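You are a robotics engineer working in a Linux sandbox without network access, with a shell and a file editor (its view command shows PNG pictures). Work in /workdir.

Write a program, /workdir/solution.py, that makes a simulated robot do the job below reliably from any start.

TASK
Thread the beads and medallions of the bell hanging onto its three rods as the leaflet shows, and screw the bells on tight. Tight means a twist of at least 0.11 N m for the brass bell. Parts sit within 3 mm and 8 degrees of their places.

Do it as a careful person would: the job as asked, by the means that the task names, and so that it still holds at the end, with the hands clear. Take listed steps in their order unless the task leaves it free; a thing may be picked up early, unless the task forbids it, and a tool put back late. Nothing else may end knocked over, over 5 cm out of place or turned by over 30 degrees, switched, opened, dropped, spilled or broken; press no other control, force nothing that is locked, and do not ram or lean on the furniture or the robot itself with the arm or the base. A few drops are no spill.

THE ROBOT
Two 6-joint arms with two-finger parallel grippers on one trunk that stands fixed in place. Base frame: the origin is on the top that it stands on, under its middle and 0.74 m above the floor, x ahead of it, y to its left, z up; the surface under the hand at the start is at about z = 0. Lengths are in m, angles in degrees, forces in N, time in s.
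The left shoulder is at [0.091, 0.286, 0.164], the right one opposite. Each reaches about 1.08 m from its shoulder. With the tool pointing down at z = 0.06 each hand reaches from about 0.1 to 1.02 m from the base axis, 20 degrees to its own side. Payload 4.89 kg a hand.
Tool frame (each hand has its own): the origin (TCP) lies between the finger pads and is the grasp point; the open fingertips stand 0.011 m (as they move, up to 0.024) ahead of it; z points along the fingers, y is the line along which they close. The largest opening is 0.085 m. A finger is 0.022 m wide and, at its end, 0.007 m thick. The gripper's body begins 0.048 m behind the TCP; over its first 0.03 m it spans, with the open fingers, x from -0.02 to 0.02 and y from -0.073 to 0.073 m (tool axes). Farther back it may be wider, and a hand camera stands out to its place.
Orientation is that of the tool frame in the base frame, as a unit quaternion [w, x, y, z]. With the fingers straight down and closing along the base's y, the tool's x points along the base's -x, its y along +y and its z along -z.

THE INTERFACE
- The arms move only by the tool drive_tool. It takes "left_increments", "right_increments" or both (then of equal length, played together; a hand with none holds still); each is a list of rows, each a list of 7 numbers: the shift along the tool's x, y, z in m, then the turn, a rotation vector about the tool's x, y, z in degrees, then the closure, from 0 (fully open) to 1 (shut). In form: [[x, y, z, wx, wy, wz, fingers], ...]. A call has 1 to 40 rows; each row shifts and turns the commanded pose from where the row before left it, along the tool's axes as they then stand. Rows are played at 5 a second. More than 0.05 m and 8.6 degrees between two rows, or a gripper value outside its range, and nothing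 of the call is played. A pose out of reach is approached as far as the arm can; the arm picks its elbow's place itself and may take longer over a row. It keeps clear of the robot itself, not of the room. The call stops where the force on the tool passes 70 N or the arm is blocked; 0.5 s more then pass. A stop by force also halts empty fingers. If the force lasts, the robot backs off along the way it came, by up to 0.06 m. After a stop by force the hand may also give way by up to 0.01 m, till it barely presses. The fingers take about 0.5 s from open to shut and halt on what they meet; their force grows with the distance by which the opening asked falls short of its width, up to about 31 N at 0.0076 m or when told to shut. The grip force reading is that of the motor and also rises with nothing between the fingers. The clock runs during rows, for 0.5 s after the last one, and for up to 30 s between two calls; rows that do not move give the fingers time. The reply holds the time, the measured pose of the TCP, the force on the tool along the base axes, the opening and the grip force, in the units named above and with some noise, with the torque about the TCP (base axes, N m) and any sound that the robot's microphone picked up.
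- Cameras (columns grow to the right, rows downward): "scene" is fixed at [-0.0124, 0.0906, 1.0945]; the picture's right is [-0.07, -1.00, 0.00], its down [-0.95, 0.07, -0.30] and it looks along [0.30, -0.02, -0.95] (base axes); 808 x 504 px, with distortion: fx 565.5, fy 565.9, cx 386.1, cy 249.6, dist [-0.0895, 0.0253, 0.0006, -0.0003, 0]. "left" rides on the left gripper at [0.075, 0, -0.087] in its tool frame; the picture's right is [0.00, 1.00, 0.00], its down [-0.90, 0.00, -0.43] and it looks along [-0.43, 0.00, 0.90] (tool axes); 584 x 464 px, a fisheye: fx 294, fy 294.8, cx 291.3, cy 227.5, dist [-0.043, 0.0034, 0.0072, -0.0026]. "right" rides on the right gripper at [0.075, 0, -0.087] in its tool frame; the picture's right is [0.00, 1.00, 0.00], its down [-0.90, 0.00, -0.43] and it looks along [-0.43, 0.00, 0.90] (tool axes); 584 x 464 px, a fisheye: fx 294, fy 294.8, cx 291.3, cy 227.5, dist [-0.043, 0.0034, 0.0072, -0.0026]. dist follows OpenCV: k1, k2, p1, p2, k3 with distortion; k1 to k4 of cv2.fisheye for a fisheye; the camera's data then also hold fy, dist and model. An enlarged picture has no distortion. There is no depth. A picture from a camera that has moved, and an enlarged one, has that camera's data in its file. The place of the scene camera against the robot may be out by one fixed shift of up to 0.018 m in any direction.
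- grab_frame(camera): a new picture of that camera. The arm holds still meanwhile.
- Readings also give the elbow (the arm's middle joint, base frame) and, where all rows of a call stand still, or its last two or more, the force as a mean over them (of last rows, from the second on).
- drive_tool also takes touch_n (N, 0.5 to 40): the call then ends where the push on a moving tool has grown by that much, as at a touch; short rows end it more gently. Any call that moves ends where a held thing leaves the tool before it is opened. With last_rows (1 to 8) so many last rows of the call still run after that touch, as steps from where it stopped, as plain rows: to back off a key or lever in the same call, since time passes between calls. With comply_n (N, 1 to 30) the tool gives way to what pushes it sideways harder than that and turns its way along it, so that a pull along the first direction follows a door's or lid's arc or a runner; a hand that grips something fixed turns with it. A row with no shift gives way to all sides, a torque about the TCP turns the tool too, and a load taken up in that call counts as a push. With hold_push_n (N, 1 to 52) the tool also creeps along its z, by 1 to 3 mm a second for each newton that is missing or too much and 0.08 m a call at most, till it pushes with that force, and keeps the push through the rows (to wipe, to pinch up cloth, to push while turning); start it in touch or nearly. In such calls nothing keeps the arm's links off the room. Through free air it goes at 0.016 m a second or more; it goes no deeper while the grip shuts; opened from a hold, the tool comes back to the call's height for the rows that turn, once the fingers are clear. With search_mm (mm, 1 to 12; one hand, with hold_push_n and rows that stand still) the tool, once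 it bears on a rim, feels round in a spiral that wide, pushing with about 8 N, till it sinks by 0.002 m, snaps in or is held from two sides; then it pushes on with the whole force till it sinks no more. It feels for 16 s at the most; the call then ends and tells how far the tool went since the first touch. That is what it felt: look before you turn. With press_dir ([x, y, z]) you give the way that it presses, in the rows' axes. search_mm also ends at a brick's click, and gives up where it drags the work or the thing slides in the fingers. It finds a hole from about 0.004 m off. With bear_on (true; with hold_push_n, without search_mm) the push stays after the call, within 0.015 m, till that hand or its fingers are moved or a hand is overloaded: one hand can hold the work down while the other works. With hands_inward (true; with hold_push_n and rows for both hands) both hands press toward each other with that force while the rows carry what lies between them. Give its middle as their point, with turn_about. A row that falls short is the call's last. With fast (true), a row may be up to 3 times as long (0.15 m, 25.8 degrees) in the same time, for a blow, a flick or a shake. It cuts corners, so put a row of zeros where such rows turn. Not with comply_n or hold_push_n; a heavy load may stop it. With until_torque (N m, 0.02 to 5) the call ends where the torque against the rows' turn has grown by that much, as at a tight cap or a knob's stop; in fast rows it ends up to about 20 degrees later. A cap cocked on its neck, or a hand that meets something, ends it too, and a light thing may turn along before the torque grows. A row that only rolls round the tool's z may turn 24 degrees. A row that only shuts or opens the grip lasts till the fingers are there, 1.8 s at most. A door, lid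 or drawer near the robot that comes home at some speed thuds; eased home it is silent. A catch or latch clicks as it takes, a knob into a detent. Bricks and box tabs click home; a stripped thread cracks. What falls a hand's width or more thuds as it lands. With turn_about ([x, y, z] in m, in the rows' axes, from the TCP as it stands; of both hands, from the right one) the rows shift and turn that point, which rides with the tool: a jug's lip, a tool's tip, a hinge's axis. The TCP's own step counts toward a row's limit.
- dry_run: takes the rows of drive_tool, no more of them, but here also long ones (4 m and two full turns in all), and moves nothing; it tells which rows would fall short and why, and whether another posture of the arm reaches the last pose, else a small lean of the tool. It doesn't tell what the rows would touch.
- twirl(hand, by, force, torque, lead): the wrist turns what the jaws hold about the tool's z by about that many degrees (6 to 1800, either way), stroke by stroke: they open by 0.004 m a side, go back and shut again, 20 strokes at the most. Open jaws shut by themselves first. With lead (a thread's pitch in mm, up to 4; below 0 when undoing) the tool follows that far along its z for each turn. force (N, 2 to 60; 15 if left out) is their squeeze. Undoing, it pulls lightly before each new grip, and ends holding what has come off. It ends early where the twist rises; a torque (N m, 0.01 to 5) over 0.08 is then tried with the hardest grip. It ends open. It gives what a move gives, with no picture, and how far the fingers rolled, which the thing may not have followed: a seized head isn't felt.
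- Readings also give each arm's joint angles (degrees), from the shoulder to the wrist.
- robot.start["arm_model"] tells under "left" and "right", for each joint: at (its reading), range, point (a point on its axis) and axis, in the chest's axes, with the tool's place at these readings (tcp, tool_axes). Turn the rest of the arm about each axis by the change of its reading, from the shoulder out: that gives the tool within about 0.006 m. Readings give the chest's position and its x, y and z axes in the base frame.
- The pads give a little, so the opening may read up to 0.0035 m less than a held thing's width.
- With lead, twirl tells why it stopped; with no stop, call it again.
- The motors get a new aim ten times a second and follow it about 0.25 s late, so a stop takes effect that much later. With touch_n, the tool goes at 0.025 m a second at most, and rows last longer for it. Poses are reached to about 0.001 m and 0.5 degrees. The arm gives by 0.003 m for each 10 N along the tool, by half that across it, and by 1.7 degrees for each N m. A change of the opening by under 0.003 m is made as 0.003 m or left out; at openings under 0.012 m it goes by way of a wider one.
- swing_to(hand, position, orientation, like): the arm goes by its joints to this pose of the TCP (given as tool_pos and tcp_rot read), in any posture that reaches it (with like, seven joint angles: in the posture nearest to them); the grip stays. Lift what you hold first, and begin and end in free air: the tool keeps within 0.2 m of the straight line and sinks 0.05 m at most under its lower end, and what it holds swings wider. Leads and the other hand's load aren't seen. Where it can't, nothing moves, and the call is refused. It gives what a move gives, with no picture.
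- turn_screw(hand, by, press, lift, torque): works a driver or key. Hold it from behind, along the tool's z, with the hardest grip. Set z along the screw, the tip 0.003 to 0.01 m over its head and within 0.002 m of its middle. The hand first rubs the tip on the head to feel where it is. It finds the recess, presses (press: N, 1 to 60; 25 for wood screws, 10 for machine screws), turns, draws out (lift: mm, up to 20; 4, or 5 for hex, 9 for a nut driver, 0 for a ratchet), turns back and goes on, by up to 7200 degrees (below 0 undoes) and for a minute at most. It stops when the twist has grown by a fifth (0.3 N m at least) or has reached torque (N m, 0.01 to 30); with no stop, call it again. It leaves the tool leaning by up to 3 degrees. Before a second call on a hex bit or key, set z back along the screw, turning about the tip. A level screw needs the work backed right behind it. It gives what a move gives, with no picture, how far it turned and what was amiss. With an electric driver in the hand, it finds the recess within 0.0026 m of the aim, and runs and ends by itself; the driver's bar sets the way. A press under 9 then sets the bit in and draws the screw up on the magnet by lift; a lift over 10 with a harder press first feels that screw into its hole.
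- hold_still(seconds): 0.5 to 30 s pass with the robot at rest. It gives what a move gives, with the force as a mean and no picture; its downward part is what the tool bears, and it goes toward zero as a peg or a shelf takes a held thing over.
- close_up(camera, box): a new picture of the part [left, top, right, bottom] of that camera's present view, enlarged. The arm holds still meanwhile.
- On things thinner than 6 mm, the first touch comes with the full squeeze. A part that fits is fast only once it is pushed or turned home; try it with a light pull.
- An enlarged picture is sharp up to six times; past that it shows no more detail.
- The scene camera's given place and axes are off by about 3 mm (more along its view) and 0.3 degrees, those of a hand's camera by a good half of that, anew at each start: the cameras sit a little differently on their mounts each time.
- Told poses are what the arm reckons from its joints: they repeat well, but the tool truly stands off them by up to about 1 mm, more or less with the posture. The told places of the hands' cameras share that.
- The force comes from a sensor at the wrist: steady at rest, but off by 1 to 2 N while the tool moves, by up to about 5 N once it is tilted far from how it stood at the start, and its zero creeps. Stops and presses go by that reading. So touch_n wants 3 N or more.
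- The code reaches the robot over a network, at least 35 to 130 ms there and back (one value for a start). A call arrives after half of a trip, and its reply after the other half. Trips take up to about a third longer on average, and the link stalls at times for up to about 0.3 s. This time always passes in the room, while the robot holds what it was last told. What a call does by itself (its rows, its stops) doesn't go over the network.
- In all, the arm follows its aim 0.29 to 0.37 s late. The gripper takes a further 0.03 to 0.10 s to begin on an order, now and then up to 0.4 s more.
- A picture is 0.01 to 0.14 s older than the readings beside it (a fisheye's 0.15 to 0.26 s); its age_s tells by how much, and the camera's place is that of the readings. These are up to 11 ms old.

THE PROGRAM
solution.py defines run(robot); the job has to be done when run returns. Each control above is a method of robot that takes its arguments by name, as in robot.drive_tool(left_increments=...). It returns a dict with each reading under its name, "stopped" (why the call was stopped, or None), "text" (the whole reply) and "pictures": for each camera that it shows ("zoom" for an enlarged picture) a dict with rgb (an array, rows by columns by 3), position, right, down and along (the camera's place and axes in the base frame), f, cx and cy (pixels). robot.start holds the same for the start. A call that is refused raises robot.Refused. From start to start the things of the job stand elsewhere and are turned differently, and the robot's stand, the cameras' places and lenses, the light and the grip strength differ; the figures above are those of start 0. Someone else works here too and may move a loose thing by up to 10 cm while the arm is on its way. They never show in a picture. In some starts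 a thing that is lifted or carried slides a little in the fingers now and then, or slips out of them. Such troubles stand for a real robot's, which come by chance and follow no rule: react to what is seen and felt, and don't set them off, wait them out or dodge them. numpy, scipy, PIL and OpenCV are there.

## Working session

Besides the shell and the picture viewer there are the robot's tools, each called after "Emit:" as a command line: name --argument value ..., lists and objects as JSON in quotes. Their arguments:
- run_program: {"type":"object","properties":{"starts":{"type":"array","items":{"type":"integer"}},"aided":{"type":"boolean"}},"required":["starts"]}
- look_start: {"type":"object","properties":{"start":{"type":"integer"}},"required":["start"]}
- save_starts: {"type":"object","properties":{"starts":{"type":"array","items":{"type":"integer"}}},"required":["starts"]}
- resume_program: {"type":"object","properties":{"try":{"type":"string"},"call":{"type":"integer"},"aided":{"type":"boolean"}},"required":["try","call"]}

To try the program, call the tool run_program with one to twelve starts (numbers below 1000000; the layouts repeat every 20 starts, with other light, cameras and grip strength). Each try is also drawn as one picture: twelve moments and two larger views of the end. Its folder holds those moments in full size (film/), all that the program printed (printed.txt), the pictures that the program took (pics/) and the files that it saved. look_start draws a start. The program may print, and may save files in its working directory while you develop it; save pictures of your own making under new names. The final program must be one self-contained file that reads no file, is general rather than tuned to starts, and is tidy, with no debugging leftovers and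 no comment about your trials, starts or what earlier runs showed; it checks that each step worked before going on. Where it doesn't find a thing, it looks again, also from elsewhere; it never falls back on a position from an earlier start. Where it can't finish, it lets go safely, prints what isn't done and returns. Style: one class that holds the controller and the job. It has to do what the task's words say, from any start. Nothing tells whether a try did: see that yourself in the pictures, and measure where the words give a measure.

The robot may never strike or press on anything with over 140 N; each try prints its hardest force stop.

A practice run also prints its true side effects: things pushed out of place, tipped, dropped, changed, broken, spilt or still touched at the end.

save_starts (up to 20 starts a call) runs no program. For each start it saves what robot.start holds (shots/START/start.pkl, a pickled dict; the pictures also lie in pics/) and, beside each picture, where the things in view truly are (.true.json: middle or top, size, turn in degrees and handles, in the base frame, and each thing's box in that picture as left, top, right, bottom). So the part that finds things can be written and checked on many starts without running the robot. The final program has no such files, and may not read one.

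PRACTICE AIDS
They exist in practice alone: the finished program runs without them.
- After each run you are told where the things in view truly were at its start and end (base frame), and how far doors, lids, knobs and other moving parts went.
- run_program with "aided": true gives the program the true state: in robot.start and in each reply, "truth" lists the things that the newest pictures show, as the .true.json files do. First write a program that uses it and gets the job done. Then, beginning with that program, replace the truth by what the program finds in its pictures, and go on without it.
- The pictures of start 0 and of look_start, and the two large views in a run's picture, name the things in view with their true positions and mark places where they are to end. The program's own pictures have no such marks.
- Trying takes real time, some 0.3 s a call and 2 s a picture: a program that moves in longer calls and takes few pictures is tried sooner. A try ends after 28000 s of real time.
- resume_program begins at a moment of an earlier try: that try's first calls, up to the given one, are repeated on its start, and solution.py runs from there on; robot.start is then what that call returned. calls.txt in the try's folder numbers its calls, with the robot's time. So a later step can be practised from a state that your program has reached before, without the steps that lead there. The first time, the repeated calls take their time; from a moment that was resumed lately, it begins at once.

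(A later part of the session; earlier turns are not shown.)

View /workdir/w/a.png

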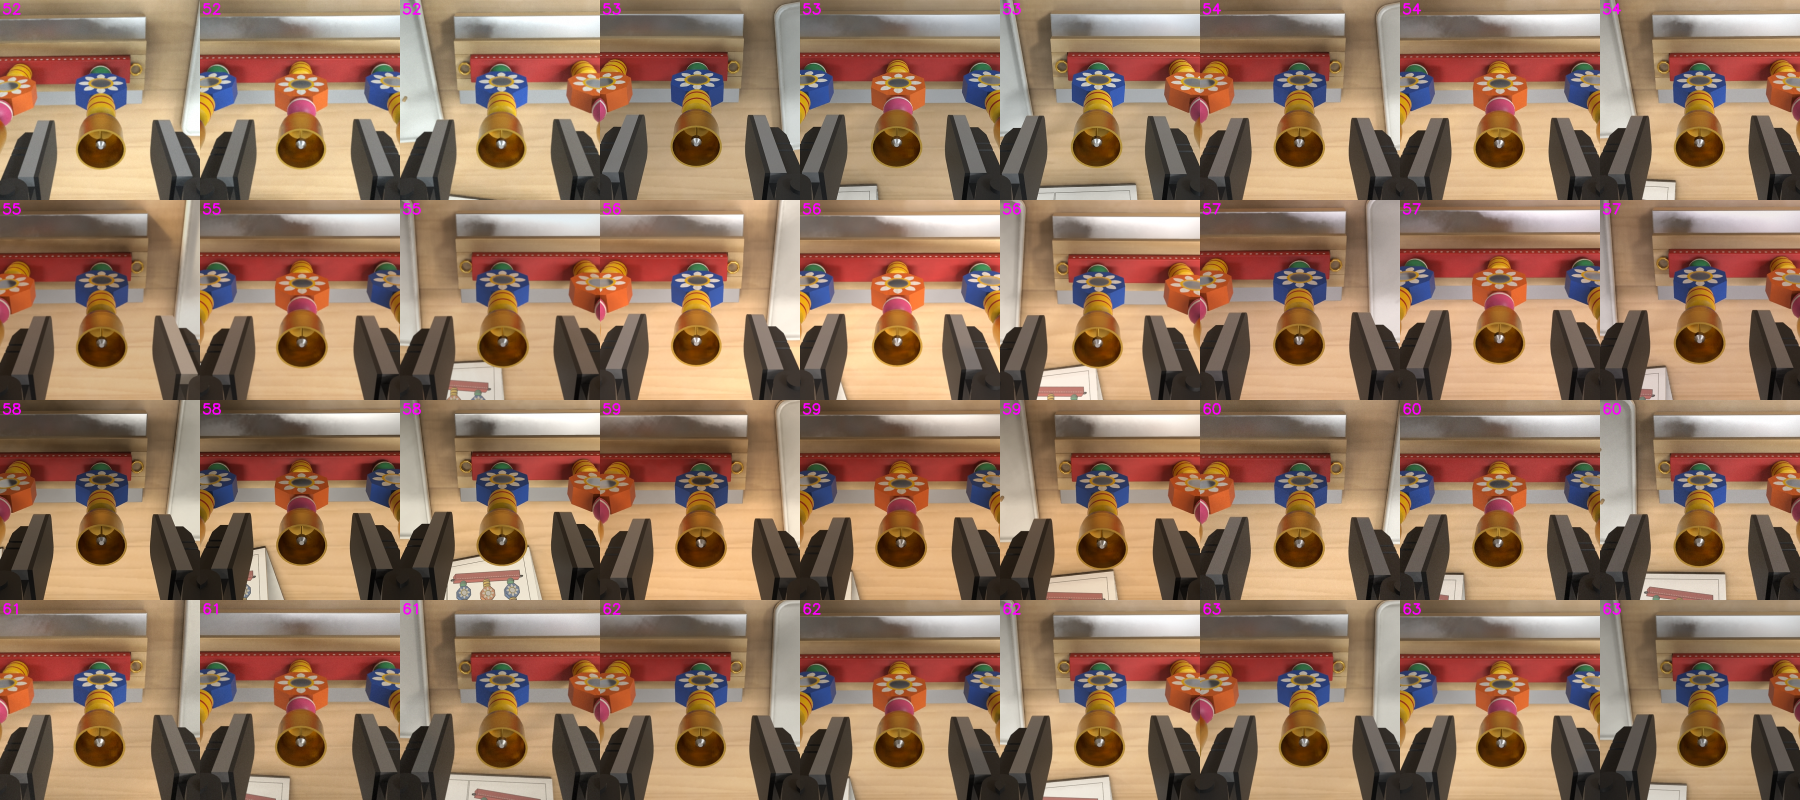

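View /workdir/w/b.png

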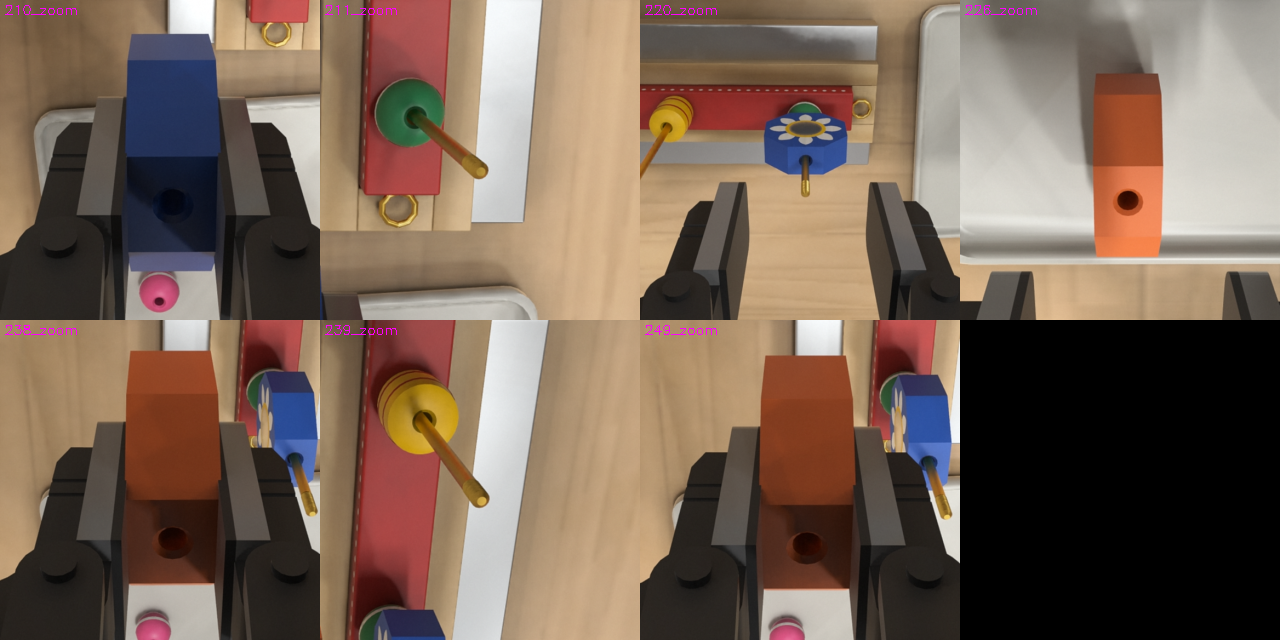

